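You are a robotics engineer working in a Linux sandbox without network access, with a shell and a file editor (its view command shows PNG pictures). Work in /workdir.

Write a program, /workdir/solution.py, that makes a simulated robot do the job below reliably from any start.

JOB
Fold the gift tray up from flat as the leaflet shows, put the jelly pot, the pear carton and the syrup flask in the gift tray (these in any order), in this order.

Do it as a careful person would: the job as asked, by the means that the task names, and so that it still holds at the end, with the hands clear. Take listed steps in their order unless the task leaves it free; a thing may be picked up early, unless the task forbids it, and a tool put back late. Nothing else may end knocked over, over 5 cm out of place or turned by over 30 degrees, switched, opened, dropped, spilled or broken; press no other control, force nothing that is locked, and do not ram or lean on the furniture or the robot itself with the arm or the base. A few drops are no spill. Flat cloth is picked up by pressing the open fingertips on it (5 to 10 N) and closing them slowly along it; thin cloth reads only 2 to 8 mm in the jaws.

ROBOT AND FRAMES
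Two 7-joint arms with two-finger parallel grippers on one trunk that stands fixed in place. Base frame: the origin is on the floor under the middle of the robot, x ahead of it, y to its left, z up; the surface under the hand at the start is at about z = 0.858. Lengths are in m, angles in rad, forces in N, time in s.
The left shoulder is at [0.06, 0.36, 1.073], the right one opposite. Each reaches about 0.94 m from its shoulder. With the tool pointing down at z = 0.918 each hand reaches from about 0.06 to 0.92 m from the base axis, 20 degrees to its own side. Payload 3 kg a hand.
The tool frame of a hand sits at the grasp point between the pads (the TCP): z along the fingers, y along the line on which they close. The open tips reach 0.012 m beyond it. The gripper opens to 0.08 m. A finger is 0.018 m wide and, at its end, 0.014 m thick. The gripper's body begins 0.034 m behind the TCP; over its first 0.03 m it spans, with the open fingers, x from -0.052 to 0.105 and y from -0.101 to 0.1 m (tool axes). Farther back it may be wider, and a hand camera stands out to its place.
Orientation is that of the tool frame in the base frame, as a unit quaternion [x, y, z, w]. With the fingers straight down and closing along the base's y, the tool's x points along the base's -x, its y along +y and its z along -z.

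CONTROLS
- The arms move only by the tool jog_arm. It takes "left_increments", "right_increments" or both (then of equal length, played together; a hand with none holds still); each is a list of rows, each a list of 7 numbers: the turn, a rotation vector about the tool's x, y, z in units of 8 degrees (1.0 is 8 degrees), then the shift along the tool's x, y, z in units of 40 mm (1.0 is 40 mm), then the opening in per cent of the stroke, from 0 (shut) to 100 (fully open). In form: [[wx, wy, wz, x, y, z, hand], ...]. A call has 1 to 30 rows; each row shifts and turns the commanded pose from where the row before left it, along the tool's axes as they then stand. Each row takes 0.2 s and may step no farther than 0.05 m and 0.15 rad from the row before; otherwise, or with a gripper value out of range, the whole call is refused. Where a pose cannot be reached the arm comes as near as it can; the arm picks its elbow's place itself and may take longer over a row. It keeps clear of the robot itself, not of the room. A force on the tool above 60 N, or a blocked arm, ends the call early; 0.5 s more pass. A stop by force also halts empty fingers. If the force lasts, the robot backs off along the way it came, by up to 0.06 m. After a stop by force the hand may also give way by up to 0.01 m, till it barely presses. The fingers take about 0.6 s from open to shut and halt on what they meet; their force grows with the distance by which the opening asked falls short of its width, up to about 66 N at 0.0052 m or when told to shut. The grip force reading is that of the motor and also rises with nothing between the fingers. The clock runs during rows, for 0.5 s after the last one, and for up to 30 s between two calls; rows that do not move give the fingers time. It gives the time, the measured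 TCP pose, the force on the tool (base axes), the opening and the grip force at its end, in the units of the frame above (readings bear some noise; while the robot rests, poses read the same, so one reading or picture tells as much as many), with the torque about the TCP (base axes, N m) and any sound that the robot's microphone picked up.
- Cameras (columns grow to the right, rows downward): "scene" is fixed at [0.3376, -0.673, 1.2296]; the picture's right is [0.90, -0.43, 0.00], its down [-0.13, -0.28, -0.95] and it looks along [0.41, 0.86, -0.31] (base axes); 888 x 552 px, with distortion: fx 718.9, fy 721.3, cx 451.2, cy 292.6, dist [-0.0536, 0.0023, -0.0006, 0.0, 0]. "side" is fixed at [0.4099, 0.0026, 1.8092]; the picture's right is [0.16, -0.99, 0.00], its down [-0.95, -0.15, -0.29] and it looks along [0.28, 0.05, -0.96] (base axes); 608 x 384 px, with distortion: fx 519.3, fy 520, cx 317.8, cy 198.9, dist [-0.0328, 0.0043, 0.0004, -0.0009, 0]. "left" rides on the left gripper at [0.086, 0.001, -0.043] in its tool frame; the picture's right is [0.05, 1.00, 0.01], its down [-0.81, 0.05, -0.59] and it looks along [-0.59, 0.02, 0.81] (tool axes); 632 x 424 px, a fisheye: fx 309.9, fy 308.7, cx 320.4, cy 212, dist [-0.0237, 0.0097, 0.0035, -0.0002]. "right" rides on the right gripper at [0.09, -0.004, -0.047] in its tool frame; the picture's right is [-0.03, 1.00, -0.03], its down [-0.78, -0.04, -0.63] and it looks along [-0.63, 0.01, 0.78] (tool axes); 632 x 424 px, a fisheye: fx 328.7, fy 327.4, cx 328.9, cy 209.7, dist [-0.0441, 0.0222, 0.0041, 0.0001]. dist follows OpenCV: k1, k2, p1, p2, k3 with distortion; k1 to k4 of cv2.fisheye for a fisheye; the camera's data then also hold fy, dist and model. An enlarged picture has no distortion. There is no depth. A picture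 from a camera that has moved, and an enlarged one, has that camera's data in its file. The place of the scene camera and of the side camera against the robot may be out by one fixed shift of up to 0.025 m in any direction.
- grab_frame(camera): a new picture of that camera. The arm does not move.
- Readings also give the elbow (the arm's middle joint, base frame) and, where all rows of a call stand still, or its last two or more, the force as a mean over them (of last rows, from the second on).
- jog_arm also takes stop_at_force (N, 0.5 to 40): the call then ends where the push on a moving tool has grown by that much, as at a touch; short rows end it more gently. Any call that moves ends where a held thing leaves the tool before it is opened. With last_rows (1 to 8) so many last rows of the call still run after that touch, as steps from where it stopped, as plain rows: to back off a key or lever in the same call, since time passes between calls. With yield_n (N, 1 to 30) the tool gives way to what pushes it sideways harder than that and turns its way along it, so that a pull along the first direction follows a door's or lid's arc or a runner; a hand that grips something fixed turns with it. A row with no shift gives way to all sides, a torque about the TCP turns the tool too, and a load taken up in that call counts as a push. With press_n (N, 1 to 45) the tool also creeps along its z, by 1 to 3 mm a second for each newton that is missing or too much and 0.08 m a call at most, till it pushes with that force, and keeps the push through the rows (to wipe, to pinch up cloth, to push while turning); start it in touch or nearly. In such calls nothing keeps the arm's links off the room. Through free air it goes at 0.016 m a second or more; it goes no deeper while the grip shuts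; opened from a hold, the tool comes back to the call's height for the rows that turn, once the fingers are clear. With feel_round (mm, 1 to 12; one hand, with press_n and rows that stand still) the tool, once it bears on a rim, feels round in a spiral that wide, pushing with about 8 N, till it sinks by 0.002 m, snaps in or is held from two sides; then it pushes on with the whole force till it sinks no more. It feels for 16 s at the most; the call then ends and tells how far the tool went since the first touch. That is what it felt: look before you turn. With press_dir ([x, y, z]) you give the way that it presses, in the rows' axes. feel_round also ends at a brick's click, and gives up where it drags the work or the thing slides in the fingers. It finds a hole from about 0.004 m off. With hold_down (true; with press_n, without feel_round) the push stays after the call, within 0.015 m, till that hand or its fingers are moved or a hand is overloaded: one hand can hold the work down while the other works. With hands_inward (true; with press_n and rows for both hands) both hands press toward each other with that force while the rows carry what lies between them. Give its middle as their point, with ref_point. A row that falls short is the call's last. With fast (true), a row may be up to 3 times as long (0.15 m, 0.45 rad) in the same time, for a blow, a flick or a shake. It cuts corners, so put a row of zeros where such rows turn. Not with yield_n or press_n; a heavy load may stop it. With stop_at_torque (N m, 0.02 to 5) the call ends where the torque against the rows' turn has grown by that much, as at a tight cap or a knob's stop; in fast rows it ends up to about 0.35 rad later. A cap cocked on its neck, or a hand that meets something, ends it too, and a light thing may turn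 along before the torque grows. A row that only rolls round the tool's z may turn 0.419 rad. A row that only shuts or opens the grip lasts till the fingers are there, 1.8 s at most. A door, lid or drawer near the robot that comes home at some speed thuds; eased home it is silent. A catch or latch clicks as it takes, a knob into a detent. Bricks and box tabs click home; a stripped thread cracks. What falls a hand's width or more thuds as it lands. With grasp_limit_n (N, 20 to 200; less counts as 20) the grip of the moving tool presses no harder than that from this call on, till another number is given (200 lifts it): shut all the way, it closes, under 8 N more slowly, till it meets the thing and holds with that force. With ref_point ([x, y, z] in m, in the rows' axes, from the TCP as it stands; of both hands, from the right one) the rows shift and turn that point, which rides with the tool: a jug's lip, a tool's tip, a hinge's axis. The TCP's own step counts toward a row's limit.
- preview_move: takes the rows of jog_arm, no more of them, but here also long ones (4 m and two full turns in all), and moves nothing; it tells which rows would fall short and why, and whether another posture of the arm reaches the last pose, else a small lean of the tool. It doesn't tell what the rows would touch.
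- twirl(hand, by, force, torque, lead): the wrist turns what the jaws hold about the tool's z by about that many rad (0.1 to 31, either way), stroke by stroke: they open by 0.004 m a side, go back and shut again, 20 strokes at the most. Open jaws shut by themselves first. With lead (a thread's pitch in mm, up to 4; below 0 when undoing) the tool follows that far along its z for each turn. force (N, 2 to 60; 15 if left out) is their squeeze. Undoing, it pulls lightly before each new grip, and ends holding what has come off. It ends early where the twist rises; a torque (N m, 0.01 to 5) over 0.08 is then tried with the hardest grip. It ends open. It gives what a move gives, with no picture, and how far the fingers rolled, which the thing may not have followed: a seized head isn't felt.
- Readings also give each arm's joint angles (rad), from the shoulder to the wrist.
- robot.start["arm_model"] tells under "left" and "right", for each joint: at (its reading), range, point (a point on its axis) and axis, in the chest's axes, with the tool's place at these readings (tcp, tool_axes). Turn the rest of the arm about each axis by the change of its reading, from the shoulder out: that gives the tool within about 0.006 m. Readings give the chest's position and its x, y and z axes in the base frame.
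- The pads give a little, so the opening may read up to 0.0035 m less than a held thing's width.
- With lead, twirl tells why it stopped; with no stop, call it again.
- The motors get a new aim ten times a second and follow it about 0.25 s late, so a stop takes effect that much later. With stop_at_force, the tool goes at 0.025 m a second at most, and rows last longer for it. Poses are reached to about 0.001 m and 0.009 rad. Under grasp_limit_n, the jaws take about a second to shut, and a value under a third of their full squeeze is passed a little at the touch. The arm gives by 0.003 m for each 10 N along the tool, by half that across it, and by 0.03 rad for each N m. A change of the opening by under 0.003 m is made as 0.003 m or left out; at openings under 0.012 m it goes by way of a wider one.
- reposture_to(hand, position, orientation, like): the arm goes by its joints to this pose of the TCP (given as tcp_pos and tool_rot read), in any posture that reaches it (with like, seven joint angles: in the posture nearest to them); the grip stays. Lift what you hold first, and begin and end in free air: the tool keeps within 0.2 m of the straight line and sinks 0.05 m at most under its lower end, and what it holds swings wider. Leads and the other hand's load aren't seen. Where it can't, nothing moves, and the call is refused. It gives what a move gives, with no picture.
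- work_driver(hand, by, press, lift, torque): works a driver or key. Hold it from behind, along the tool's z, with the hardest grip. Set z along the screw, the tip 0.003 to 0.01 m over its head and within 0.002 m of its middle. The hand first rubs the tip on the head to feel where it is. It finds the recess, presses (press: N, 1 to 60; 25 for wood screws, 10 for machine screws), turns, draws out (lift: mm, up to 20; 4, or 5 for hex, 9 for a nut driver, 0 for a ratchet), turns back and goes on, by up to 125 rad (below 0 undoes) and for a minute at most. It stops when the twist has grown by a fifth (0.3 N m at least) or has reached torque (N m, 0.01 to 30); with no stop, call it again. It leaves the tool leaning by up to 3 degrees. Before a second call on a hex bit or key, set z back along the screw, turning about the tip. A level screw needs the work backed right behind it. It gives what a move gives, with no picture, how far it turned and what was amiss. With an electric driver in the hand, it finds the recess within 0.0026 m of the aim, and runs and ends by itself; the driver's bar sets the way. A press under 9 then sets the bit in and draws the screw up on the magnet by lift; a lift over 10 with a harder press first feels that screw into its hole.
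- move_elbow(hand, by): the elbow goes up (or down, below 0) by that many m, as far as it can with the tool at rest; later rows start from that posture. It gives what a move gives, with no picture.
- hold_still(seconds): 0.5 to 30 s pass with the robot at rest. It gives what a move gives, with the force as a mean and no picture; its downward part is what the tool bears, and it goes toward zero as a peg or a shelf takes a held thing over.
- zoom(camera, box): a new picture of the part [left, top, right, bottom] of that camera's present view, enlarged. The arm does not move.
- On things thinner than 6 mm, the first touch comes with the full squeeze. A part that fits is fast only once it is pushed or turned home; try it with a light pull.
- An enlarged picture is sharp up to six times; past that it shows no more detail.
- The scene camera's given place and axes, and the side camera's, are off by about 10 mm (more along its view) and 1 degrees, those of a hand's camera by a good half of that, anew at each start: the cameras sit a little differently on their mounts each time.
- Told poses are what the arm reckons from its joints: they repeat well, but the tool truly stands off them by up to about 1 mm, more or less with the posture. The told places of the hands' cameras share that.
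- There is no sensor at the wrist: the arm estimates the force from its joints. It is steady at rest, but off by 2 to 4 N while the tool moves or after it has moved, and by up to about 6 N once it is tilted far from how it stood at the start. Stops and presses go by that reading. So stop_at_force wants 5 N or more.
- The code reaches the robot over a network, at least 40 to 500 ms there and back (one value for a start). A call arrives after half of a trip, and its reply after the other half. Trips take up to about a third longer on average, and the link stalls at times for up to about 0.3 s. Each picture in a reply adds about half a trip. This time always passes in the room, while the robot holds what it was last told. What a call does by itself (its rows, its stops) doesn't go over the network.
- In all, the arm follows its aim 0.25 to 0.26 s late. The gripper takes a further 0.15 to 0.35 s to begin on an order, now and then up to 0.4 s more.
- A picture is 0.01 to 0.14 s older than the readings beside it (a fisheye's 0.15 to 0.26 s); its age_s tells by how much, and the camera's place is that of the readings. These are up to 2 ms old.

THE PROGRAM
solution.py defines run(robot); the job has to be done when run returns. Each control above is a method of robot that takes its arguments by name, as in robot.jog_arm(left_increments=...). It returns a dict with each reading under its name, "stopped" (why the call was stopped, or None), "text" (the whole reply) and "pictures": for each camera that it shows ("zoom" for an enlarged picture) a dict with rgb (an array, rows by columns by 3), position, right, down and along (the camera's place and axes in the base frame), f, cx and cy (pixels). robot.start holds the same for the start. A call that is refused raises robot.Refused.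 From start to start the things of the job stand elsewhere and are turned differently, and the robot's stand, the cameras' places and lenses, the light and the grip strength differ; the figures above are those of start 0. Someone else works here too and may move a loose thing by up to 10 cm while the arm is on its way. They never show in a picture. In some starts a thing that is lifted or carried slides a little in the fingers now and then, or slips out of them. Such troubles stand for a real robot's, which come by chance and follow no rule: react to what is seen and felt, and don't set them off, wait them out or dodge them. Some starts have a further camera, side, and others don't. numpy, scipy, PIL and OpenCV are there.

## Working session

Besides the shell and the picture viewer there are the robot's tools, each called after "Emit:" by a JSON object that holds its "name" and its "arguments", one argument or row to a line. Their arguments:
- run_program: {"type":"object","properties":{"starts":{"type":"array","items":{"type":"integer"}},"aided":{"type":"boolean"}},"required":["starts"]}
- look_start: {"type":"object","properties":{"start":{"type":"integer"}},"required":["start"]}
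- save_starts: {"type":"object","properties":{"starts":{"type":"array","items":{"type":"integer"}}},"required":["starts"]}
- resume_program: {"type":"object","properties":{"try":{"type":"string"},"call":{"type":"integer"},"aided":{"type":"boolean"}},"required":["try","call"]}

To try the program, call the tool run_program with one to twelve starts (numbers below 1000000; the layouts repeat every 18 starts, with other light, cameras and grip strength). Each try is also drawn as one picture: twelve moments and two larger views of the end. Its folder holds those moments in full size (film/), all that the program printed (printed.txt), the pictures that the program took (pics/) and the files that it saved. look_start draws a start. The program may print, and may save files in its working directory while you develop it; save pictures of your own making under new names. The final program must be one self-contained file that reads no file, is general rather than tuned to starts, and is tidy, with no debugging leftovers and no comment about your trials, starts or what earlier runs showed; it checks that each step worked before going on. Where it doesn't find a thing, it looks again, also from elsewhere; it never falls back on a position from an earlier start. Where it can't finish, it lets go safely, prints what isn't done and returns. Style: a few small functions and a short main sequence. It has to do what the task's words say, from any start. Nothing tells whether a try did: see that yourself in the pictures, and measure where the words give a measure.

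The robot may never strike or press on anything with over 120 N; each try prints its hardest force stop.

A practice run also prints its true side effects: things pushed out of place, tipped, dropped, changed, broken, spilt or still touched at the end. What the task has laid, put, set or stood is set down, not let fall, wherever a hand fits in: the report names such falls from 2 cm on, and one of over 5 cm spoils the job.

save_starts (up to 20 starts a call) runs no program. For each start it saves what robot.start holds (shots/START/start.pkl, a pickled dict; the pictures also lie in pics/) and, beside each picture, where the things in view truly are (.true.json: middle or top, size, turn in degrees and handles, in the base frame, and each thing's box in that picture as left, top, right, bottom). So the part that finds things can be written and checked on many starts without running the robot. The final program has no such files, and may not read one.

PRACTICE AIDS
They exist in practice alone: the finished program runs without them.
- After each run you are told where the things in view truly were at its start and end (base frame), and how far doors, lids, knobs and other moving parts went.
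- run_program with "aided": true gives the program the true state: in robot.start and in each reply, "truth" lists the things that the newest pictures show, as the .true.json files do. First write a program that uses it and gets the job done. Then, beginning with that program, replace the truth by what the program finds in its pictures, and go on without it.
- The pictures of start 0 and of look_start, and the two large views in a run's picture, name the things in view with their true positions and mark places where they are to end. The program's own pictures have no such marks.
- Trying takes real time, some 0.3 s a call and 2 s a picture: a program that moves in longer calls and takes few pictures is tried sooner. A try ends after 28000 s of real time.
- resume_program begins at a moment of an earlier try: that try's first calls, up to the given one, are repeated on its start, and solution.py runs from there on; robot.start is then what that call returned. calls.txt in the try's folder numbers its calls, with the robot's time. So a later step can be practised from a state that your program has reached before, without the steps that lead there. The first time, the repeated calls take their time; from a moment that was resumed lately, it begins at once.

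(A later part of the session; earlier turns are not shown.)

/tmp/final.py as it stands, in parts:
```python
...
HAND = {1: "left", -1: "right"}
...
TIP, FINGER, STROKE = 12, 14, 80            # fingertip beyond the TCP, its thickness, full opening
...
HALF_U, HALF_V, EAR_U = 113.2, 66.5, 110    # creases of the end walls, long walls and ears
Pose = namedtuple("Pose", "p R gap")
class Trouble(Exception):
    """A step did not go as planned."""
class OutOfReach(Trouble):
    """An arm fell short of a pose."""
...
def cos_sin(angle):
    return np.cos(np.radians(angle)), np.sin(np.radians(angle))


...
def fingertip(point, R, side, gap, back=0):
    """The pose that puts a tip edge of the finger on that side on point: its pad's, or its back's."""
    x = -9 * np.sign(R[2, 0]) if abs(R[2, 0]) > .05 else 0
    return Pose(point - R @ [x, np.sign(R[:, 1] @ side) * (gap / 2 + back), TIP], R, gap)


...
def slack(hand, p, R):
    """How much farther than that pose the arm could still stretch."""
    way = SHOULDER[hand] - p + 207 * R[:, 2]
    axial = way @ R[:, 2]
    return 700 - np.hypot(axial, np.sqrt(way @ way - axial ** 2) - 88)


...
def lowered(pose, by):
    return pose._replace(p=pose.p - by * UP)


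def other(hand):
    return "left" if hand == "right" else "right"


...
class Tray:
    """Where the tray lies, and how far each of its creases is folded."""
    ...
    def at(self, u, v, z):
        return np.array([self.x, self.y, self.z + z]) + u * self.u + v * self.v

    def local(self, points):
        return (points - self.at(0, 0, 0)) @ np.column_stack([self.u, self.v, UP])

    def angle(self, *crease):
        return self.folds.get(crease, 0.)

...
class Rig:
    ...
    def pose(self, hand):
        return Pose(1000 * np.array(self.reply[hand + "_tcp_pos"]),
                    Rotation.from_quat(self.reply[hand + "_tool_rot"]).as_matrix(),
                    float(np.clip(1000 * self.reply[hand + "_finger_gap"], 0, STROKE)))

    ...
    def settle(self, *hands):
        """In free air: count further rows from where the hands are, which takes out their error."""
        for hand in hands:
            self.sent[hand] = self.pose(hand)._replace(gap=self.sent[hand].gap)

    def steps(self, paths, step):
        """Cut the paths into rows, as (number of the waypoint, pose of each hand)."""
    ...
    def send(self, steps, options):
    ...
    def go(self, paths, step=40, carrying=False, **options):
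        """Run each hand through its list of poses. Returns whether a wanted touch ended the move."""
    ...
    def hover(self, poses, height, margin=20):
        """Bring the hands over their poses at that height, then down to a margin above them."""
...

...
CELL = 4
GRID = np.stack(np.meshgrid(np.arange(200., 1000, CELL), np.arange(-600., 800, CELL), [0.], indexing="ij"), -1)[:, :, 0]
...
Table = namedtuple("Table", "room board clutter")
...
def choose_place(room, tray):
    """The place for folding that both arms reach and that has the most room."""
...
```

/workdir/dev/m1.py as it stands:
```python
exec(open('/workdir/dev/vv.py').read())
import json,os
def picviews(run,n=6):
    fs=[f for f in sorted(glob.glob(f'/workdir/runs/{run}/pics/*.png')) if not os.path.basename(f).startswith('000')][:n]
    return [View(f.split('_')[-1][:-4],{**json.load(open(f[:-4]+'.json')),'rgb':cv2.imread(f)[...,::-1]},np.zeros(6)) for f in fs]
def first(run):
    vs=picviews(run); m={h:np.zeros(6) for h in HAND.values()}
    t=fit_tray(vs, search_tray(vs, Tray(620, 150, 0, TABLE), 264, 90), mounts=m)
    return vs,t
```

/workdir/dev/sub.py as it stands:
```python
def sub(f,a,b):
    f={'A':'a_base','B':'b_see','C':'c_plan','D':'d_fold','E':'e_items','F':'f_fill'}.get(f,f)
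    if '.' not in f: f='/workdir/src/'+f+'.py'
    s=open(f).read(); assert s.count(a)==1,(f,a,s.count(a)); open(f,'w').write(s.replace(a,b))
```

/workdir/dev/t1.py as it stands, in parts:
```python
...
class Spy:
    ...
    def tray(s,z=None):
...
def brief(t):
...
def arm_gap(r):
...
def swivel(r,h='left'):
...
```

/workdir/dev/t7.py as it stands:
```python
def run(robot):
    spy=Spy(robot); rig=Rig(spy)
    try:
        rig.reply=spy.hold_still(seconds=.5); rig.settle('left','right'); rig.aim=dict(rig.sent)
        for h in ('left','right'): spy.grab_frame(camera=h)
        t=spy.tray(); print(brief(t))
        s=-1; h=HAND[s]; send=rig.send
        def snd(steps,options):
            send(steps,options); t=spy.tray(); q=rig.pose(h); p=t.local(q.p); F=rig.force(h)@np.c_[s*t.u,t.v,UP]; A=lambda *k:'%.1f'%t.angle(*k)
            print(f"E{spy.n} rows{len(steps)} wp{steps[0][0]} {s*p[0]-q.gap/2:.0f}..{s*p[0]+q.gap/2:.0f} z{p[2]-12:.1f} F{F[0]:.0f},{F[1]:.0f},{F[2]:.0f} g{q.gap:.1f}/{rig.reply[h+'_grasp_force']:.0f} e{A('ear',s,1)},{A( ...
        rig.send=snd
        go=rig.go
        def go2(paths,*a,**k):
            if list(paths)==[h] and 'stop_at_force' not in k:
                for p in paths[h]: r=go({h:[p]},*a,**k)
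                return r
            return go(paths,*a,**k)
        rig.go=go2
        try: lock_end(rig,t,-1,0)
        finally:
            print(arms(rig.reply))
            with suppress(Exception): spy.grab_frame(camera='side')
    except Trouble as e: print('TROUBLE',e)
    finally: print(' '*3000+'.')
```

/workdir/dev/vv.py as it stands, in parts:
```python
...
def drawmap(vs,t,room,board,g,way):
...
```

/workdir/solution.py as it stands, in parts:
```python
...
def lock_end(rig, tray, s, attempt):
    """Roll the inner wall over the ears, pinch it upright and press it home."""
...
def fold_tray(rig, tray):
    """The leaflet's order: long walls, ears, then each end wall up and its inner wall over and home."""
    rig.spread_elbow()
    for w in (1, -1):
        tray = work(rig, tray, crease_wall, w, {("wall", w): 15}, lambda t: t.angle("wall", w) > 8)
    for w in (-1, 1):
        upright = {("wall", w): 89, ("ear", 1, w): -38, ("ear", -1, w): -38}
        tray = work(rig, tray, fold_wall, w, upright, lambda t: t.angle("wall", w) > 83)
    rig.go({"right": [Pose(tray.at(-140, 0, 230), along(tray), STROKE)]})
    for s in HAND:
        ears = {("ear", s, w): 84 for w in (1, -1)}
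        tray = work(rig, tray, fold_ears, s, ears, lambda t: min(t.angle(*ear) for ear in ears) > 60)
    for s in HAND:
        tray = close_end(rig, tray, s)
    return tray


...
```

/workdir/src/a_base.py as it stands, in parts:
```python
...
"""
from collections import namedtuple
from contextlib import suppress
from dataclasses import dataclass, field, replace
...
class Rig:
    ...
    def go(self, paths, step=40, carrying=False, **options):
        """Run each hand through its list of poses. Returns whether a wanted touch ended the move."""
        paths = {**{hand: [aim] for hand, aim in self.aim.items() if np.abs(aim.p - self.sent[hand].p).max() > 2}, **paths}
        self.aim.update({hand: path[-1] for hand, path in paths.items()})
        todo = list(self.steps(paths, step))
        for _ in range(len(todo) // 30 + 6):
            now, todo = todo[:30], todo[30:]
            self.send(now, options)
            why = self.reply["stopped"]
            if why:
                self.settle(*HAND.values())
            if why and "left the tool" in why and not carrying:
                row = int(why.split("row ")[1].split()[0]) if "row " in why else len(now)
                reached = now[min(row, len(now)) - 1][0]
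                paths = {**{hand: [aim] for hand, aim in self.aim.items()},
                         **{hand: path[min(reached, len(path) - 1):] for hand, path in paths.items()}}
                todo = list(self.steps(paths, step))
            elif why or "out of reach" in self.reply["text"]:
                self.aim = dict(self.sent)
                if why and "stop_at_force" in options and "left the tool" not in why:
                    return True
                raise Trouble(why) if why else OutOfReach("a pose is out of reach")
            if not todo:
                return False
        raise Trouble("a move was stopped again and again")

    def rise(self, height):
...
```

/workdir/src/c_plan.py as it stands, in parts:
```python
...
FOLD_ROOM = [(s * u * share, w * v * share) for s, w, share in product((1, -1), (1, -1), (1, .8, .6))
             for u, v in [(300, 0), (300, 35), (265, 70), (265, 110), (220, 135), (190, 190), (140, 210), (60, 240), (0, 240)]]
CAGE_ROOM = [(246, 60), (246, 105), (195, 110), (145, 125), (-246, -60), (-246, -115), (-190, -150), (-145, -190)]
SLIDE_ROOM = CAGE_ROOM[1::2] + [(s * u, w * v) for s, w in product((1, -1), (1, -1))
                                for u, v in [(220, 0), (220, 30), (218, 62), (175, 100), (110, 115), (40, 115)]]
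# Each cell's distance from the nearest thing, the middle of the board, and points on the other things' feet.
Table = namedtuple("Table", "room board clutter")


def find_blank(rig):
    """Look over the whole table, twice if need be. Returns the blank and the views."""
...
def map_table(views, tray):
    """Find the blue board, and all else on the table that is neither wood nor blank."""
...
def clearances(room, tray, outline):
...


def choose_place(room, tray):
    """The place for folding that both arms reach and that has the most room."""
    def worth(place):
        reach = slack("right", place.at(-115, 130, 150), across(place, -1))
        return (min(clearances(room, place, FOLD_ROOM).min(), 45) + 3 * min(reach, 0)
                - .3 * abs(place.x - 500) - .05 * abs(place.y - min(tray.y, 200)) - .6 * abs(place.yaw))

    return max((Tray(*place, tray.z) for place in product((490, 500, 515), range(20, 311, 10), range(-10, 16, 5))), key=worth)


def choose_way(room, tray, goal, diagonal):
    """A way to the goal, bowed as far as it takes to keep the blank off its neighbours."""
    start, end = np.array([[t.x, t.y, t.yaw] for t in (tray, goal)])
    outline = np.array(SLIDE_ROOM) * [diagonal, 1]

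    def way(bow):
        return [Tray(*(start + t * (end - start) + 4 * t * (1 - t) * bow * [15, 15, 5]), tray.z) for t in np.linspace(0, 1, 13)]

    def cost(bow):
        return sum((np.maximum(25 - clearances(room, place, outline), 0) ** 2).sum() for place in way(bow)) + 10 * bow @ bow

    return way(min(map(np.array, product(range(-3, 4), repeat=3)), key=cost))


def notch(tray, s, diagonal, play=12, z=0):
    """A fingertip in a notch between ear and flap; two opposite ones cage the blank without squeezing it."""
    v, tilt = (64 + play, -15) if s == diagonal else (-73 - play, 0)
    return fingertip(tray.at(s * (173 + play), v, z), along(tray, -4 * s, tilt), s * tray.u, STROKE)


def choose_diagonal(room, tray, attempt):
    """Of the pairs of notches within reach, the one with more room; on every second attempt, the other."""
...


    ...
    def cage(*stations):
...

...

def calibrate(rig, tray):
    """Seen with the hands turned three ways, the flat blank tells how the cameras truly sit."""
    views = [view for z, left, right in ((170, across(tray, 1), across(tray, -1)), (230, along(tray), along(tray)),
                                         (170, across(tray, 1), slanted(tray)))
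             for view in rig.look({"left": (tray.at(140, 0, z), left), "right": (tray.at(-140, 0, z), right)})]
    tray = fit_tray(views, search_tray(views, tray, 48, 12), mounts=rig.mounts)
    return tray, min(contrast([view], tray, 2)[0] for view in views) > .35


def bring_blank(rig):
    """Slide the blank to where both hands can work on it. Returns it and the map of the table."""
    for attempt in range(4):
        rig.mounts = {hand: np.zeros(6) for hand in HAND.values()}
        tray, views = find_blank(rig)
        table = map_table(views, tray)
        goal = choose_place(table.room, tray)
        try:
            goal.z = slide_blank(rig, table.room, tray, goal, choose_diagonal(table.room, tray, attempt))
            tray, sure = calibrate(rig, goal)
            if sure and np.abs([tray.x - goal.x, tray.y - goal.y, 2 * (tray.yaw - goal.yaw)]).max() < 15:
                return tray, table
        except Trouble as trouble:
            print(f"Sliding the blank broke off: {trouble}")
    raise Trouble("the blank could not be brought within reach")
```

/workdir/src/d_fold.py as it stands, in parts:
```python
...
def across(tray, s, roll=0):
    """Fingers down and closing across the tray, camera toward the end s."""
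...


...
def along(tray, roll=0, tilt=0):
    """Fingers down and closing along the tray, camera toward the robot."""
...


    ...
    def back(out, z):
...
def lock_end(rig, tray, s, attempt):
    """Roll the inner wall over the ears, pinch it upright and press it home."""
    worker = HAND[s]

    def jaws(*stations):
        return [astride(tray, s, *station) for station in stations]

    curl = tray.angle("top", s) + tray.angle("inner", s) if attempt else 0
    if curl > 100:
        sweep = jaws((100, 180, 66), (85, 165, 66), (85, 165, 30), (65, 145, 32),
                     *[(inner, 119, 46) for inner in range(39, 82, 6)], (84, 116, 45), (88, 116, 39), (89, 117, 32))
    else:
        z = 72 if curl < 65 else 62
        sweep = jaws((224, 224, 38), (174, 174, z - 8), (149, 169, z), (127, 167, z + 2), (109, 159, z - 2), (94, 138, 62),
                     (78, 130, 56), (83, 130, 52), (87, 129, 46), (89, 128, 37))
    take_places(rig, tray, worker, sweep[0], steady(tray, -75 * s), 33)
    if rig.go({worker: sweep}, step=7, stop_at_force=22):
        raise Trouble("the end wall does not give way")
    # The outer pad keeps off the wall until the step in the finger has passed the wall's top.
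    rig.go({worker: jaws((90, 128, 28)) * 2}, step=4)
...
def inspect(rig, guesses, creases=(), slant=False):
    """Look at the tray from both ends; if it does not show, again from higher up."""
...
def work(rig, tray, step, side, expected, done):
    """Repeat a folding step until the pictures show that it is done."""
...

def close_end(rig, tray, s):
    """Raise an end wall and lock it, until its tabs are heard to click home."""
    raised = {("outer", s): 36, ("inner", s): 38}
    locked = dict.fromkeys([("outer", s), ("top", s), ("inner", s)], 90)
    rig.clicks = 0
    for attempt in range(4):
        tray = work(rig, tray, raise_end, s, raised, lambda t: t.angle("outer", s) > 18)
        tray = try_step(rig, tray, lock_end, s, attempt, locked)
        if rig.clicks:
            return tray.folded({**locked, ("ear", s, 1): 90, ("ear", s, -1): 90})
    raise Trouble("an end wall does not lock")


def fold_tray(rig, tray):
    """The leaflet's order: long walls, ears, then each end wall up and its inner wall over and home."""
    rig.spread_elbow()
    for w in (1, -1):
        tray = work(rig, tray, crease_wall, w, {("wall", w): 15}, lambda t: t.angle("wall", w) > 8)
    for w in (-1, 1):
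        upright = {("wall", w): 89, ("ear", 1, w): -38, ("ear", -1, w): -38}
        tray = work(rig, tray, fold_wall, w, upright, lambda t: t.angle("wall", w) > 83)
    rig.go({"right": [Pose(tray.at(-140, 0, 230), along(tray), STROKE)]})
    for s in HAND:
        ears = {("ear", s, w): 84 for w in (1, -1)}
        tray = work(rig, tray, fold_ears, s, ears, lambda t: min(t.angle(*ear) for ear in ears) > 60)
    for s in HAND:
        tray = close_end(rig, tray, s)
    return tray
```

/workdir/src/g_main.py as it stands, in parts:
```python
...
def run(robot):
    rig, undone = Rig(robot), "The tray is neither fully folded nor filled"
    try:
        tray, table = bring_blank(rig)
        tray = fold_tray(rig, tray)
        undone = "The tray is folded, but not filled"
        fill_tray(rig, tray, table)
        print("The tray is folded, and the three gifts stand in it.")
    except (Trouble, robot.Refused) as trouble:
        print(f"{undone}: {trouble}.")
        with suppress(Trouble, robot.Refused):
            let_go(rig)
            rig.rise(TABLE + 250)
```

```bash
cd /workdir && python3 - <<'E'
exec(open('/workdir/dev/sub.py').read())
sub('A','''        todo = list(self.steps(paths, step))
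        for _ in range(len(todo) // 30 + 6):
            now, todo = todo[:30], todo[30:]
            self.send(now, options)
            why = self.reply["stopped"]
            if why:
                self.settle(*HAND.values())
            if why and "left the tool" in why and not carrying:
                row = int(why.split("row ")[1].split()[0]) if "row " in why else len(now)
                reached = now[min(row, len(now)) - 1][0]
                paths = {**{hand: [aim] for hand, aim in self.aim.items()},
                         **{hand: path[min(reached, len(path) - 1):] for hand, path in paths.items()}}
                todo = list(self.steps(paths, step))
            elif why or "out of reach" in self.reply["text"]:
                self.aim = dict(self.sent)
                if why and "stop_at_force" in options and "left the tool" not in why:
                    return True
                raise Trouble(why) if why else OutOfReach("a pose is out of reach")
            if not todo:
                return False
        raise Trouble("a move was stopped again and again")
''','''        todo, slips = list(self.steps(paths, step)), 0
        while todo:
            self.send(todo[:30], options)
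            why = self.reply["stopped"]
            if why:
                self.settle(*HAND.values())
            if why and "left the tool" in why and not carrying:
                # Card that slides between the jaws ends a call too: go on, a row farther each time.
                todo = todo[int(re.search(r"\\d+|$", why)[0] or 30) - 1 + slips:]
                slips += 1
                if todo:
                    paths = {hand: paths.get(hand, [])[todo[0][0]:] or [aim] for hand, aim in self.aim.items()}
                    todo = list(self.steps(paths, step))
            elif why or "out of reach" in self.reply["text"]:
                self.aim = dict(self.sent)
                if why and "stop_at_force" in options and "left the tool" not in why:
                    return True
                raise Trouble(why) if why else OutOfReach("a pose is out of reach")
            else:
                todo = todo[30:]
        return False
''')
sub('A','from collections import namedtuple\n','import re\nfrom collections import namedtuple\n')

sub('C','''Table = namedtuple("Table", "room board clutter")
''','''Table = namedtuple("Table", "room board clutter")
# The end whose hand takes the far notch, and how far that hand leans back.
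Cage = namedtuple("Cage", "far lean")
''')
sub('C','''        return (min(clearances(room, place, FOLD_ROOM).min(), 45) + 3 * min(reach, 0)
                - .3 * abs(place.x - 500) - .05 * abs(place.y - min(tray.y, 200)) - .6 * abs(place.yaw))
''','''        crowding = np.exp(-clearances(room, place, np.add(FOLD_ROOM, (0, 8))) / 15).sum()
        return (3 * min(reach, 0) - 25 * crowding
                - .3 * abs(place.x - 500) - .05 * abs(place.y - min(tray.y, 200)) - .6 * abs(place.yaw))
''')
sub('C','range(20, 311, 10)','range(20, 311, 5)')
sub('C','def choose_way(room, tray, goal, diagonal):','def choose_way(room, tray, goal, cage):')
sub('C','np.array(SLIDE_ROOM) * [diagonal, 1]','np.array(SLIDE_ROOM) * [cage.far, 1]')
s=open('src/c_plan.py').read()
i=s.index('def notch('); j=s.index('def calibrate(')
s=s[:i]+'''def notch(tray, s, cage, play=12, z=0):
    """A fingertip in a notch between ear and flap; two opposite ones cage the blank without squeezing it."""
    v, tilt = (64 + play, -cage.lean) if s == cage.far else (-73 - play, 0)
    return fingertip(tray.at(s * (173 + play), v, z), along(tray, -4 * s, tilt), s * tray.u, STROKE)


def choose_cage(room, tray, attempt):
    """Of the pairs of notches within reach, the one with more room; on every second attempt, the other.

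    A hand that is far out leans back for reach and room, though it then guides less exactly.
    """
    cages = [Cage(s, 15 if tray.at(173 * s, 76, 0)[0] > 640 else 0) for s in HAND]
    cages = [cage for cage in cages if all(slack(HAND[s], *notch(tray, s, cage)[:2]) > 5 for s in HAND)] or cages
    cages.sort(key=lambda cage: -clearances(room, tray, np.array(CAGE_ROOM) * [cage.far, 1]).min())
    return cages[attempt % len(cages)]


def slide_blank(rig, room, tray, goal, cage):
    """Feel for the table in two notches, then lead the blank to the goal. Returns the table's height."""
    def both(*stations):
        return {HAND[s]: [notch(place, s, cage, play, z) for place, play, z in stations] for s in HAND}

    def levels():
        return np.array([rig.pose(HAND[s]).p[2] - notch(tray, s, cage).p[2] for s in HAND])

    rig.hover({HAND[s]: notch(tray, s, cage) for s in HAND}, tray.z + 180, 25)
    touched = [rig.go({hand: path}, step=4, stop_at_force=7) for hand, path in both((tray, 12, -25)).items()]
    if not all(touched) or np.ptp(levels()) > 4:
        raise Trouble("the table was not felt in both notches")
    z = levels().mean() - 2
    rig.go(both((tray, 12, z), (tray, 0, z)), step=5)
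    rig.go(both(*[(place, 0, z) for place in choose_way(room, tray, goal, cage)], (goal, 10, z)), step=15)
    return tray.z + levels().mean() - 1


'''+s[j:]
open('src/c_plan.py','w').write(s)
sub('C','choose_diagonal(table.room, tray, attempt))','choose_cage(table.room, tray, attempt))')
sub('C','''            if sure and np.abs([tray.x - goal.x, tray.y - goal.y, 2 * (tray.yaw - goal.yaw)]).max() < 15:
                return tray, table
''','''            u, v, _ = goal.local(tray.at(0, 0, 0))
            if sure and np.abs([u, v / 2, 2 * (tray.yaw - goal.yaw)]).max() < 7 + 4 * attempt:
                return tray, goal, table
''')
sub('C','Returns it and the map of the table.','Returns it, that place and the map of the table.')
E
python3 - <<'E'
exec(open('/workdir/dev/m1.py').read())
seen={}
for d in sorted(glob.glob('runs/*'))[::-1]:
    run=d[5:]; k=int(run.split('start')[1])
    if k in seen or int(run[:3])<80: continue
    if not (run.startswith('118') or ' find (' in open(d+'/printed.txt').read()): continue
    vs,t=first(run); seen[k]=(run,vars(t),tuple(map_table(vs,t)))
pickle.dump(seen,open('dev/maps.pkl','wb')); print(sorted(seen))
E
```

```text
[0, 1, 2, 3, 4, 5, 6, 7, 8, 9, 10, 11, 12, 13, 14, 15, 16, 37, 38, 39, 40, 41, 42]
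```

```bash
cd /workdir && cat > dev/m2.py <<'E'
exec(open('/workdir/dev/m1.py').read())
def old_place(room, tray):
    def worth(place):
        reach = slack("right", place.at(-115, 130, 150), across(place, -1))
        return (min(clearances(room, place, FOLD_ROOM).min(), 45) + 3 * min(reach, 0)
                - .3 * abs(place.x - 500) - .05 * abs(place.y - min(tray.y, 200)) - .6 * abs(place.yaw))
    return max((Tray(*place, tray.z) for place in product((490, 500, 515), range(20, 311, 10), range(-10, 16, 5))), key=worth)
for k,(run,t,tb) in sorted(pickle.load(open('dev/maps.pkl','rb')).items(),key=lambda x:(x[0]%18,x[0])):
    t=Tray(**t); tb=Table(*tb); o=[]
    for f in old_place,choose_place:
        g=f(tb.room,t); c=clearances(tb.room,g,np.add(FOLD_ROOM,(0,8))); U=np.array(FOLD_ROOM)[:,0]
        o.append('(%d %d %d) L%.0f R%.0f reach%.0f'%(g.x,g.y,g.yaw,c[U>0].min(),c[U<=0].min(),slack("right", g.at(-115, 130, 150), across(g, -1))))
    c=choose_cage(tb.room,t,0)
    print(k,brief(t)[:18],*o,tuple(c),clearances(tb.room, t, np.array(CAGE_ROOM) * [c.far, 1]).round()[:4],sep=' | ')
E
python3 dev/m2.py
```

```text
0 | (639.7 159.3 47.8  | (500 230 0) L16 R15 reach30 | (490 240 -5) L21 R22 reach46 | (1, 0) | [193. 151. 130. 113.]
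1 | (555.8 249.9 16.0  | (500 290 -10) L-6 R-7 reach21 | (490 295 -10) L-8 R5 reach25 | (1, 0) | [ 71.  64. 115. 111.]
37 | (554.7 248.5 16.0  | (500 290 -10) L4 R-4 reach21 | (490 295 -10) L-6 R6 reach25 | (1, 0) | [ 58.  54. 105. 117.]
2 | (557.4 202.2 1.8 z | (490 210 0) L14 R18 reach50 | (490 220 15) L17 R35 reach2 | (-1, 0) | [ 70.  76. 127. 141.]
38 | (556.9 202.8 1.7 z | (500 210 0) L5 R18 reach43 | (490 215 15) L14 R29 reach5 | (-1, 0) | [ 68.  72. 116. 110.]
3 | (636.1 165.7 9.5 z | (490 190 -10) L44 R37 reach92 | (490 195 0) L37 R32 reach59 | (1, 15) | [114. 100.  95.  86.]
39 | (634.8 166.8 9.6 z | (490 190 -10) L41 R37 reach92 | (490 195 0) L33 R31 reach59 | (1, 15) | [141.  99.  95.  87.]
4 | (737.1 205.9 -25.1 | (500 310 -10) L41 R24 reach8 | (500 310 -10) L41 R24 reach8 | (1, 15) | [79. 42. 18. 16.]
40 | (736.6 205.6 -25.1 | (500 310 -10) L55 R23 reach8 | (500 310 -10) L55 R23 reach8 | (1, 15) | [79. 43. 17. 17.]
5 | (670.4 101.1 3.6 z | (490 180 -5) L29 R25 reach83 | (490 190 0) L22 R26 reach62 | (-1, 15) | [11. 19. 52. 40.]
41 | (671.6 101.1 3.5 z | (490 190 -5) L31 R32 reach77 | (490 195 0) L23 R31 reach59 | (-1, 15) | [12. 22. 73. 79.]
6 | (619.1 162.4 22.6  | (500 210 -5) L17 R19 reach57 | (490 205 -10) L19 R14 reach83 | (-1, 15) | [-10.  16.  29.  25.]
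42 | (620.9 161.8 22.7  | (500 210 -5) L20 R22 reach57 | (490 205 -10) L23 R17 reach83 | (-1, 15) | [-7. 19. 31. 28.]
7 | (605.5 210.7 -7.8  | (490 250 -10) L-4 R15 reach55 | (490 245 -10) L1 R10 reach58 | (1, 15) | [84. 80. 93. 83.]
8 | (597.7 71.0 25.9 z | (490 230 10) L20 R15 reach9 | (490 240 10) L16 R8 reach3 | (-1, 15) | [76. 41. 18. 17.]
9 | (540.9 284.6 -43.9 | (500 310 -10) L38 R-17 reach8 | (490 310 -10) L38 R-20 reach15 | (-1, 0) | [78. 34. 33. 49.]
10 | (681.9 187.4 43.1  | (490 190 0) L24 R28 reach62 | (490 185 0) L26 R23 reach65 | (1, 0) | [ 73.  41.  84. 115.]
11 | (666.6 234.5 -17.3 | (490 220 5) L33 R36 reach30 | (490 210 0) L28 R28 reach50 | (-1, 15) | [ 50.  25.  65. 103.]
12 | (664.4 200.1 -49.6 | (515 300 -10) L46 R38 reach4 | (500 300 -10) L36 R38 reach14 | (1, 15) | [ 46.  12.  52. 100.]
13 | (593.2 121.2 38.9  | (490 150 0) L30 R22 reach86 | (490 155 0) L29 R23 reach83 | (-1, 15) | [99. 59. 91. 73.]
14 | (598.5 204.3 -14.0 | (500 290 -5) L23 R15 reach6 | (490 295 -5) L20 R20 reach10 | (1, 15) | [120.  76.  83.  84.]
15 | (577.8 205.2 -8.3  | (500 230 0) L14 R8 reach30 | (490 225 -10) L16 R9 reach70 | (1, 15) | [88. 43. 25. 17.]
16 | (595.2 167.7 -1.0  | (490 140 -10) L34 R31 reach120 | (500 145 -10) L27 R31 reach109 | (1, 15) | [86. 78. 75. 77.]
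```

```bash
cd /workdir && python3 - <<'E'
exec(open('/workdir/dev/m1.py').read())
M=pickle.load(open('dev/maps.pkl','rb')); ims=[]
for k in (37,7,9,38,8,15):
    run,t,tb=M[k]; vs,t=first(run); tb=Table(*tb); g=choose_place(tb.room,t)
    im=cv2.resize(drawmap(vs,t,tb.room,tb.board,g,[]),(350*3,200*3),interpolation=0)
    P=np.array([(300, 0), (300, 35), (265, 70), (265, 110), (220, 135), (190, 190), (140, 210), (60, 240), (0, 240)])
    for s,w in product((1,-1),(1,-1)):
        q=(g.at(0,8,0)+(P*[s,w])@[g.u,g.v]-GRID[0,0])/CELL
        cv2.polylines(im,[np.c_[1050-3*q[:,1],600-3*q[:,0]].astype(np.int32)],False,(0,255,0))
    cv2.putText(im,str(k),(120,130),0,1,(255,255,255),2); ims.append(im[100:600,90:800])
cv2.imwrite('v/a.png',np.vstack([np.hstack(ims[:3]),np.hstack(ims[3:])]))
E
```

```text
(no output)
```

View /workdir/v/a.png

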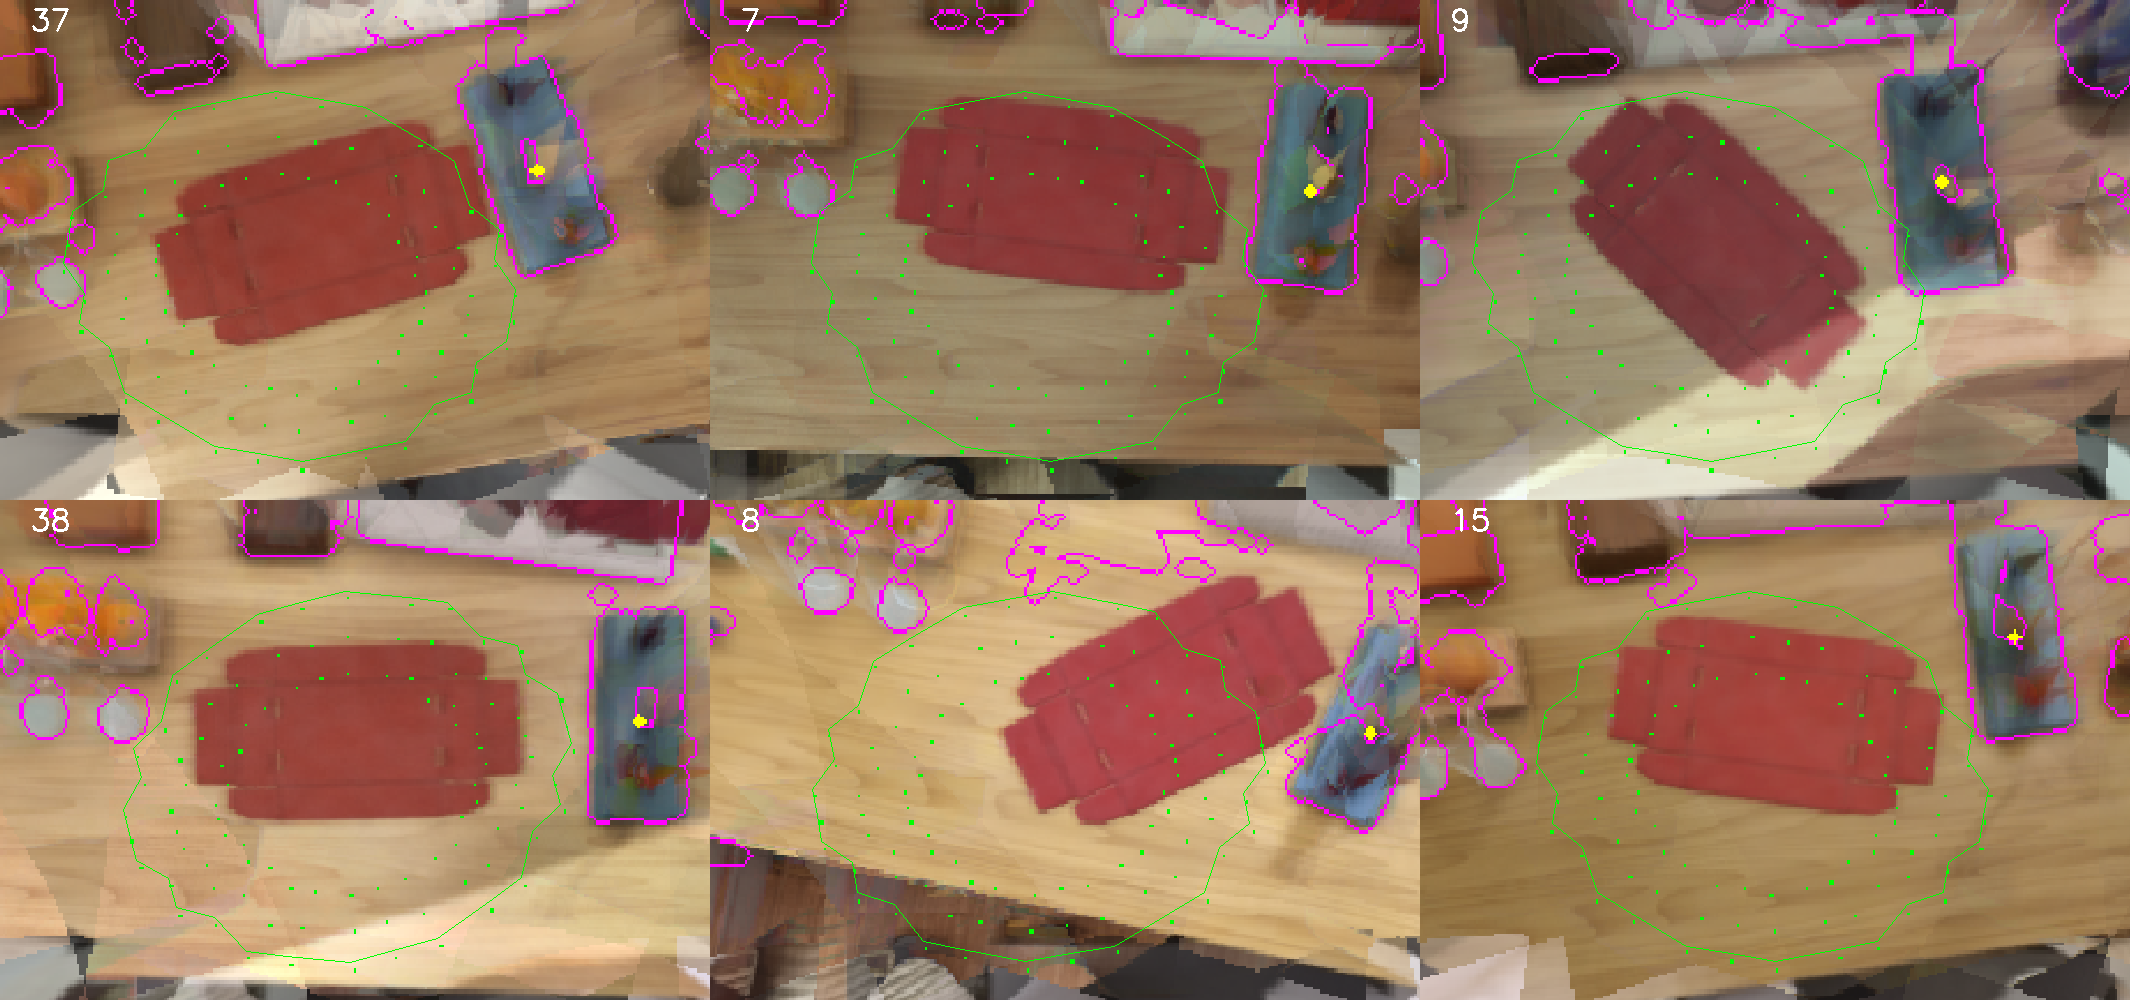

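```bash
cd /workdir && python3 - <<'E'
exec(open('/workdir/dev/sub.py').read())
s=open('src/c_plan.py').read()
i=s.index('def choose_place('); j=s.index('def choose_way(')
s=s[:i]+'''def place_worth(room, place, s):
    """How well both arms reach a place, and how much room it leaves for work at the end s (0: in the middle)."""
    u, v = np.transpose(FOLD_ROOM)
    outline = np.column_stack([u * (7 + s * np.sign(u)) / 8, v + 8])
    crowding = np.exp(-clearances(room, place, outline) / 15).sum()
    reach = slack("right", place.at(-115, 130, 150), across(place, -1))
    return 3 * min(reach - 10, 0) - 25 * crowding - .3 * abs(place.x - 500) - .05 * abs(place.y - 180) - .6 * abs(place.yaw)


def choose_place(room, tray, s=0):
    places = product((490, 500, 515), range(20, 316, 5), range(-10, 11, 5))
    return max((Tray(*place, tray.z, tray.folds) for place in places), key=lambda place: place_worth(room, place, s))


'''+s[j:]
open('src/c_plan.py','w').write(s)
sub('C','''            u, v, _ = goal.local(tray.at(0, 0, 0))
            if sure and np.abs([u, v / 2, 2 * (tray.yaw - goal.yaw)]).max() < 7 + 4 * attempt:
                return tray, goal, table
''','''            if sure and np.abs([tray.x - goal.x, tray.y - goal.y, 3 * (tray.yaw - goal.yaw)]).max() < 22:
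                return tray, table
''')
sub('C','Returns it, that place and the map of the table.','Returns it and the map of the table.')

sub('D','''def close_end(''','''def slide_tray(rig, tray, goal):
    """Take the tray by its near wall, which is up already, and slide it to the goal."""
    def wall(place, gap):
        return Pose(place.at(45, -HALF_V - 36 * cos_sin(tray.angle("wall", -1))[0], 36), across(place, 1), gap)

    rig.go({"right": [rig.aim["right"]._replace(p=tray.at(-330, 0, 250))]})
    try:
        rig.hover({"left": wall(tray, 30)}, rig.aim["left"].p[2], 40)
        if rig.go({"left": [wall(tray, 30)]}, step=5, stop_at_force=7):
            raise Trouble("the hand met something")
        rig.go({"left": [wall(tray, 0)] * 3}, grasp_limit_n=20)
        rig.go({"left": [wall(goal, 0)]}, step=8)
    except Trouble as trouble:
        print(f"Sliding the tray broke off: {trouble}")
    rig.go({"left": [rig.aim["left"]._replace(gap=30)] * 3})
    rig.go({"left": [lowered(rig.aim["left"], -40)]}, step=15, grasp_limit_n=200)


def make_room(rig, room, tray, s):
    """The tray creeps while it is folded, and its ends lie near other things: move it if that pays."""
    goal = choose_place(room, tray, s)
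    if place_worth(room, goal, s) < place_worth(room, tray, s) + 15:
        return tray
    slide_tray(rig, tray, goal)
    return inspect(rig, [goal, tray], [("wall", 1), ("wall", -1)])


def close_end(''')
sub('D','def fold_tray(rig, tray):','def fold_tray(rig, tray, room):')
sub('D','''        tray = work(rig, tray, fold_ears, s, ears,''','''        tray = make_room(rig, room, tray, s)
        tray = work(rig, tray, fold_ears, s, ears,''')
sub('D','tray = close_end(rig, tray, s)','tray = close_end(rig, make_room(rig, room, tray, s), s)')
sub('/workdir/src/g_main.py','fold_tray(rig, tray)','fold_tray(rig, tray, table.room)')

sub('D','''    curl = tray.angle("top", s) + tray.angle("inner", s) if attempt else 0
    if curl > 100:
        sweep = jaws((100, 180, 66), (85, 165, 66), (85, 165, 30), (65, 145, 32),
                     *[(inner, 119, 46) for inner in range(39, 82, 6)], (84, 116, 45), (88, 116, 39), (89, 117, 32))
''','''    def rolled(*stations):
        return [fingertip(tray.at(s * u, 0, z), along(tray, -25 * s), s * tray.u, gap) for u, z, gap in stations]

    # A wall that an earlier attempt has curled is pushed upright by the outer finger, with the inner one held higher.
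    curl = tray.angle("top", s) + tray.angle("inner", s) if attempt else 0
    if curl > 80:
        sweep = rolled((172, 70, 80), (172, 22, 80), (150, 28, 80), (133, 38, 80), *[(118, 42, gap) for gap in range(80, 43, -6)])
        sweep += jaws((81, 121, 47), (86, 124, 42), (89, 128, 37))
''')
E
cat > dev/m2.py <<'E'
exec(open('/workdir/dev/m1.py').read())
for k,(run,t,tb) in sorted(pickle.load(open('dev/maps.pkl','rb')).items(),key=lambda x:(x[0]%18,x[0])):
    t=Tray(**t); tb=Table(*tb); o=[]
    for s in 0,1,-1:
        g=choose_place(tb.room,t,s); u,v=np.transpose(FOLD_ROOM); c=clearances(tb.room,g,np.column_stack([u * (7 + s * np.sign(u)) / 8, v + 8]))
        if not s: g0=replace(g,x=g.x+15)
        o.append('(%d %d %d) L%.0f R%.0f gain%.0f'%(g.x,g.y,g.yaw,c[u>150].min(),c[u<-150].min(),place_worth(tb.room,g,s)-place_worth(tb.room,g0,s)))
    print(k,*o,sep=' | ')
E
python3 dev/m2.py
```

```text
0 | (500 225 0) L45 R47 gain8 | (500 195 0) L47 R54 gain19 | (500 255 0) L38 R39 gain31
1 | (490 280 -10) L28 R19 gain14 | (490 250 -10) L25 R20 gain66 | (490 315 -10) L28 R23 gain115
37 | (490 275 -10) L28 R16 gain17 | (490 250 5) L21 R23 gain79 | (490 310 -10) L30 R20 gain145
2 | (500 200 0) L36 R46 gain10 | (500 170 0) L30 R53 gain49 | (500 235 0) L38 R43 gain53
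38 | (500 200 0) L34 R46 gain11 | (500 170 5) L40 R52 gain59 | (490 240 0) L38 R48 gain58
3 | (500 195 0) L75 R57 gain6 | (500 170 0) L62 R65 gain11 | (500 225 0) L82 R55 gain16
39 | (500 195 0) L71 R57 gain6 | (500 170 0) L59 R65 gain11 | (500 225 0) L79 R55 gain16
4 | (500 305 -10) L57 R41 gain35 | (500 280 -5) L43 R44 gain37 | (490 315 -10) L64 R32 gain46
40 | (500 305 -10) L73 R41 gain35 | (500 280 -5) L69 R44 gain38 | (490 315 -10) L95 R33 gain47
5 | (500 180 0) L46 R54 gain9 | (500 150 0) L45 R61 gain21 | (500 205 0) L45 R41 gain25
41 | (500 180 0) L51 R54 gain7 | (500 160 0) L47 R71 gain11 | (500 215 0) L49 R51 gain25
6 | (490 210 0) L52 R44 gain6 | (490 175 0) L49 R47 gain28 | (490 245 0) L54 R42 gain35
42 | (490 205 0) L61 R43 gain5 | (500 180 0) L49 R52 gain18 | (490 245 0) L58 R45 gain38
7 | (500 260 0) L24 R38 gain38 | (500 225 0) L26 R40 gain87 | (490 285 -10) L35 R32 gain112
8 | (490 205 -10) L50 R31 gain19 | (490 175 -5) L48 R42 gain42 | (490 250 5) L24 R41 gain61
9 | (490 315 -10) L56 R14 gain35 | (500 305 -10) L40 R36 gain31 | (490 315 -10) L63 R-15 gain94
10 | (500 180 0) L45 R46 gain8 | (500 150 0) L39 R49 gain23 | (500 210 0) L52 R43 gain20
11 | (500 210 0) L64 R55 gain6 | (500 180 0) L56 R58 gain15 | (500 245 0) L66 R57 gain16
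12 | (500 280 -5) L55 R39 gain31 | (500 260 0) L43 R47 gain31 | (500 305 -10) L65 R42 gain53
13 | (500 160 0) L41 R43 gain8 | (500 125 0) L40 R45 gain29 | (500 190 0) L47 R37 gain28
14 | (500 280 -5) L51 R43 gain30 | (500 255 0) L48 R58 gain48 | (500 305 -10) L57 R30 gain72
15 | (490 220 0) L48 R34 gain11 | (490 190 0) L45 R40 gain26 | (490 250 -5) L32 R36 gain52
16 | (500 155 0) L57 R53 gain7 | (500 120 0) L54 R51 gain22 | (500 180 0) L69 R46 gain19
```

```bash
cd /workdir && python3 - <<'E'
exec(open('/workdir/dev/sub.py').read())
sub('D','place_worth(room, tray, s) + 15','place_worth(room, tray, s) + 30')
sub('D','''    for s in HAND:
        ears =''','''    for s in (-1, 1):
        ears =''')
s=open('dev/t7.py').read().replace('lock_end(rig,t,-1,0)','lock_end(rig,t,-1,1)').replace(" and 'stop_at_force' not in k","").replace("for p in paths[h]: r=go({h:[p]},*a,**k)","""for p in (paths[h] if k.get('step')==7 else [None]):
                    r=go({h:[p]} if p else paths,*a,**k)
                    if r: break""").replace(",t.local(rig.pose(other(h)).p),arm_gap(rig.reply),swivel(rig.reply),swivel(rig.reply,'right')","")
open('dev/t6.py','w').write(s)
E
cat src/*.py dev/t1.py dev/t6.py > solution.py
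```

```text
(no output)
```

Emit:
{"name": "resume_program", "arguments": {
  "try": "118_start40",
  "call": 267,
  "aided": true
}}

```text
start 40: the program ran to its end; ended at 499 s after 27 calls; force stops 0; side effects: gift tray is still touched; gift tray left inner is still touched; picture: runs/125_start40/film.png
truly, at the start (base frame, m): gift tray middle [0.735, 0.206, 0.857], turned 65.0 degrees; jelly pot middle [0.551, -0.071, 0.899], turned -104.0 degrees; gift tray inside top [0.732, 0.208, 0.859], turned 65.0 degrees; pear carton middle [0.633, -0.087, 0.912], turned -139.0 degrees; syrup flask middle [0.704, -0.12, 0.931], turned -46.0 degrees; gift tray right board middle [0.627, -0.096, 0.862], turned -106.0 degrees; hazelnut cup middle [0.58, -0.33, 0.893], turned -176.0 degrees; gift tray back wall middle [0.653, 0.244, 0.857], turned to 0.0 degrees (shut 90.0, open 0.0); gift tray left inner wall middle [0.654, 0.032, 0.857], turned to 0.0 degrees (shut 90.0, open 0.0); gift tray right back ear middle [0.713, 0.37, 0.857], turned to 0.0 degrees (shut 90.0, open 0.0); gift tray left wall top middle [0.666, 0.057, 0.857], turned to 0.0 degrees (shut 90.0, open 0.0); gift tray left back ear middle [0.596, 0.118, 0.857], turned to 0.0 degrees (shut 90.0, open 0.0); gift tray left outer wall middle [0.677, 0.081, 0.857], turned to 0.0 degrees (shut 90.0, open 0.0); gift tray right outer wall middle [0.794, 0.331, 0.857], turned to 0.0 degrees (shut 90.0, open 0.0); gift tray left front ear middle [0.757, 0.042, 0.857], turned to 0.0 degrees (shut 90.0, open 0.0); gift tray right wall top middle [0.805, 0.355, 0.857], turned to 0.0 degrees (shut 90.0, open 0.0)
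truly, at the end (base frame, m): gift tray middle [0.507, 0.312, 0.857], turned 80.0 degrees; jelly pot middle [0.551, -0.071, 0.899], turned -104.0 degrees; gift tray inside top [0.503, 0.312, 0.859], turned 80.0 degrees; pear carton middle [0.633, -0.087, 0.912], turned -139.0 degrees; syrup flask middle [0.704, -0.12, 0.931], turned -46.0 degrees; gift tray left inner wall middle [0.489, 0.212, 0.901], turned to 114.5 degrees (shut 90.0, open 0.0); gift tray left wall top middle [0.485, 0.191, 0.908], turned to 11.9 degrees (shut 90.0, open 0.0); gift tray left outer wall middle [0.486, 0.196, 0.881], turned to 78.9 degrees (shut 90.0, open 0.0); gift tray left back ear middle [0.45, 0.21, 0.881], turned to 88.9 degrees (shut 90.0, open 0.0); gift tray left front ear middle [0.524, 0.196, 0.881], turned to 89.0 degrees (shut 90.0, open 0.0); gift tray back wall middle [0.44, 0.324, 0.881], turned to 88.1 degrees (shut 90.0, open 0.0); gift tray right inner wall middle [0.526, 0.416, 0.882], turned to 90.3 degrees (shut 90.0, open 0.0); gift tray right outer wall middle [0.527, 0.423, 0.881], turned to 89.4 degrees (shut 90.0, open 0.0); gift tray right wall top middle [0.526, 0.42, 0.905], turned to 88.8 degrees (shut 90.0, open 0.0); gift tray right front ear middle [0.563, 0.413, 0.881], turned to 89.5 degrees (shut 90.0, open 0.0); gift tray front wall middle [0.573, 0.3, 0.881], turned to 88.1 degrees (shut 90.0, open 0.0)
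truly, parts that move: gift tray back wall turns from 90 (shut) to 0 (open) degrees: 0 at the start, 0 to 88.1 on the way, 88.1 at the end; gift tray left inner wall turns from 90 (shut) to 0 (open) degrees: 0 at the start, 0 to 135.2 on the way, 114.5 at the end; gift tray right back ear turns from 90 (shut) to 0 (open) degrees: 0 at the start, 0 to 89.5 on the way, 89.5 at the end; gift tray left wall top turns from 90 (shut) to 0 (open) degrees: 0 at the start, 0 to 23.5 on the way, 11.9 at the end; gift tray left back ear turns from 90 (shut) to 0 (open) degrees: 0 at the start, 0 to 90 on the way, 88.9 at the end; gift tray left outer wall turns from 90 (shut) to 0 (open) degrees: 0 at the start, 0 to 90.5 on the way, 78.9 at the end; gift tray right outer wall turns from 90 (shut) to 0 (open) degrees: 0 at the start, 0 to 89.4 on the way, 89.4 at the end; gift tray left front ear turns from 90 (shut) to 0 (open) degrees: 0 at the start, 0 to 89.2 on the way, 89 at the end
                                                                                                                                                                                                                                                                                                                                                                                                                                                                                                                                                                                                                                                                                                                                                                                                                                                                                                                                                                                                                                                                                                                                                                                                                                                                                                                                                                                                                                                              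                                                                                                                                                                                                                                                                                                                                                                                                                                                                                                                                                                                                                                                                                                                                                                                                                                                                                                                                                                                                                                                                                                                                    .
```

Emit:
{"name": "resume_program", "arguments": {
  "try": "118_start40",
  "call": 310,
  "aided": true
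}}

```text
start 40: the program ran to its end; ended at 587 s after 26 calls; force stops 0; side effects: gift tray is still touched; gift tray left inner is still touched; picture: runs/126_start40/film.png
truly, at the start (base frame, m): gift tray middle [0.735, 0.206, 0.857], turned 65.0 degrees; jelly pot middle [0.551, -0.071, 0.899], turned -104.0 degrees; gift tray inside top [0.732, 0.208, 0.859], turned 65.0 degrees; pear carton middle [0.633, -0.087, 0.912], turned -139.0 degrees; syrup flask middle [0.704, -0.12, 0.931], turned -46.0 degrees; gift tray right board middle [0.627, -0.096, 0.862], turned -106.0 degrees; hazelnut cup middle [0.58, -0.33, 0.893], turned -176.0 degrees; gift tray back wall middle [0.653, 0.244, 0.857], turned to 0.0 degrees (shut 90.0, open 0.0); gift tray left inner wall middle [0.654, 0.032, 0.857], turned to 0.0 degrees (shut 90.0, open 0.0); gift tray right back ear middle [0.713, 0.37, 0.857], turned to 0.0 degrees (shut 90.0, open 0.0); gift tray left wall top middle [0.666, 0.057, 0.857], turned to 0.0 degrees (shut 90.0, open 0.0); gift tray left back ear middle [0.596, 0.118, 0.857], turned to 0.0 degrees (shut 90.0, open 0.0); gift tray left outer wall middle [0.677, 0.081, 0.857], turned to 0.0 degrees (shut 90.0, open 0.0); gift tray right outer wall middle [0.794, 0.331, 0.857], turned to 0.0 degrees (shut 90.0, open 0.0); gift tray left front ear middle [0.757, 0.042, 0.857], turned to 0.0 degrees (shut 90.0, open 0.0); gift tray right wall top middle [0.805, 0.355, 0.857], turned to 0.0 degrees (shut 90.0, open 0.0)
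truly, at the end (base frame, m): gift tray middle [0.507, 0.313, 0.857], turned 80.0 degrees; jelly pot middle [0.551, -0.071, 0.899], turned -104.0 degrees; gift tray inside top [0.503, 0.313, 0.859], turned 80.0 degrees; pear carton middle [0.633, -0.087, 0.912], turned -139.0 degrees; syrup flask middle [0.704, -0.12, 0.931], turned -46.0 degrees; gift tray left inner wall middle [0.49, 0.213, 0.901], turned to 114.7 degrees (shut 90.0, open 0.0); gift tray left wall top middle [0.486, 0.192, 0.908], turned to 12.1 degrees (shut 90.0, open 0.0); gift tray left outer wall middle [0.487, 0.197, 0.881], turned to 79.5 degrees (shut 90.0, open 0.0); gift tray left back ear middle [0.451, 0.211, 0.881], turned to 89.9 degrees (shut 90.0, open 0.0); gift tray left front ear middle [0.526, 0.198, 0.881], turned to 89.9 degrees (shut 90.0, open 0.0); gift tray back wall middle [0.441, 0.324, 0.881], turned to 88.4 degrees (shut 90.0, open 0.0); gift tray right inner wall middle [0.525, 0.417, 0.882], turned to 90.3 degrees (shut 90.0, open 0.0); gift tray right outer wall middle [0.526, 0.425, 0.881], turned to 89.4 degrees (shut 90.0, open 0.0); gift tray right wall top middle [0.526, 0.421, 0.905], turned to 88.8 degrees (shut 90.0, open 0.0); gift tray right front ear middle [0.563, 0.415, 0.881], turned to 89.6 degrees (shut 90.0, open 0.0); gift tray front wall middle [0.573, 0.301, 0.881], turned to 88.4 degrees (shut 90.0, open 0.0)
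truly, parts that move: gift tray back wall turns from 90 (shut) to 0 (open) degrees: 0 at the start, 0 to 88.4 on the way, 88.4 at the end; gift tray left inner wall turns from 90 (shut) to 0 (open) degrees: 0 at the start, 0 to 114.7 on the way, 114.7 at the end; gift tray right back ear turns from 90 (shut) to 0 (open) degrees: 0 at the start, 0 to 89.6 on the way, 89.6 at the end; gift tray left wall top turns from 90 (shut) to 0 (open) degrees: 0 at the start, 0 to 15.9 on the way, 12.1 at the end; gift tray left back ear turns from 90 (shut) to 0 (open) degrees: 0 at the start, 0 to 89.9 on the way, 89.9 at the end; gift tray left outer wall turns from 90 (shut) to 0 (open) degrees: 0 at the start, 0 to 85.7 on the way, 79.5 at the end; gift tray right outer wall turns from 90 (shut) to 0 (open) degrees: 0 at the start, 0 to 89.4 on the way, 89.4 at the end; gift tray left front ear turns from 90 (shut) to 0 (open) degrees: 0 at the start, 0 to 89.9 on the way, 89.9 at the end
                                                                                                                                                                                                                                                                                                                                                                                                                                                                                                                                                                                                                                                                                                                                                                                                                                                                                                                                                                                                                                                                                                                                                                                                                                                                                                                                                                                                                                                          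                                                                                                                                                                                                                                                                                                                                                                                                                                                                                                                                                                                                                                                                                                                                                                                                                                                                                                                                                                                                                                                                                                                                        .
```

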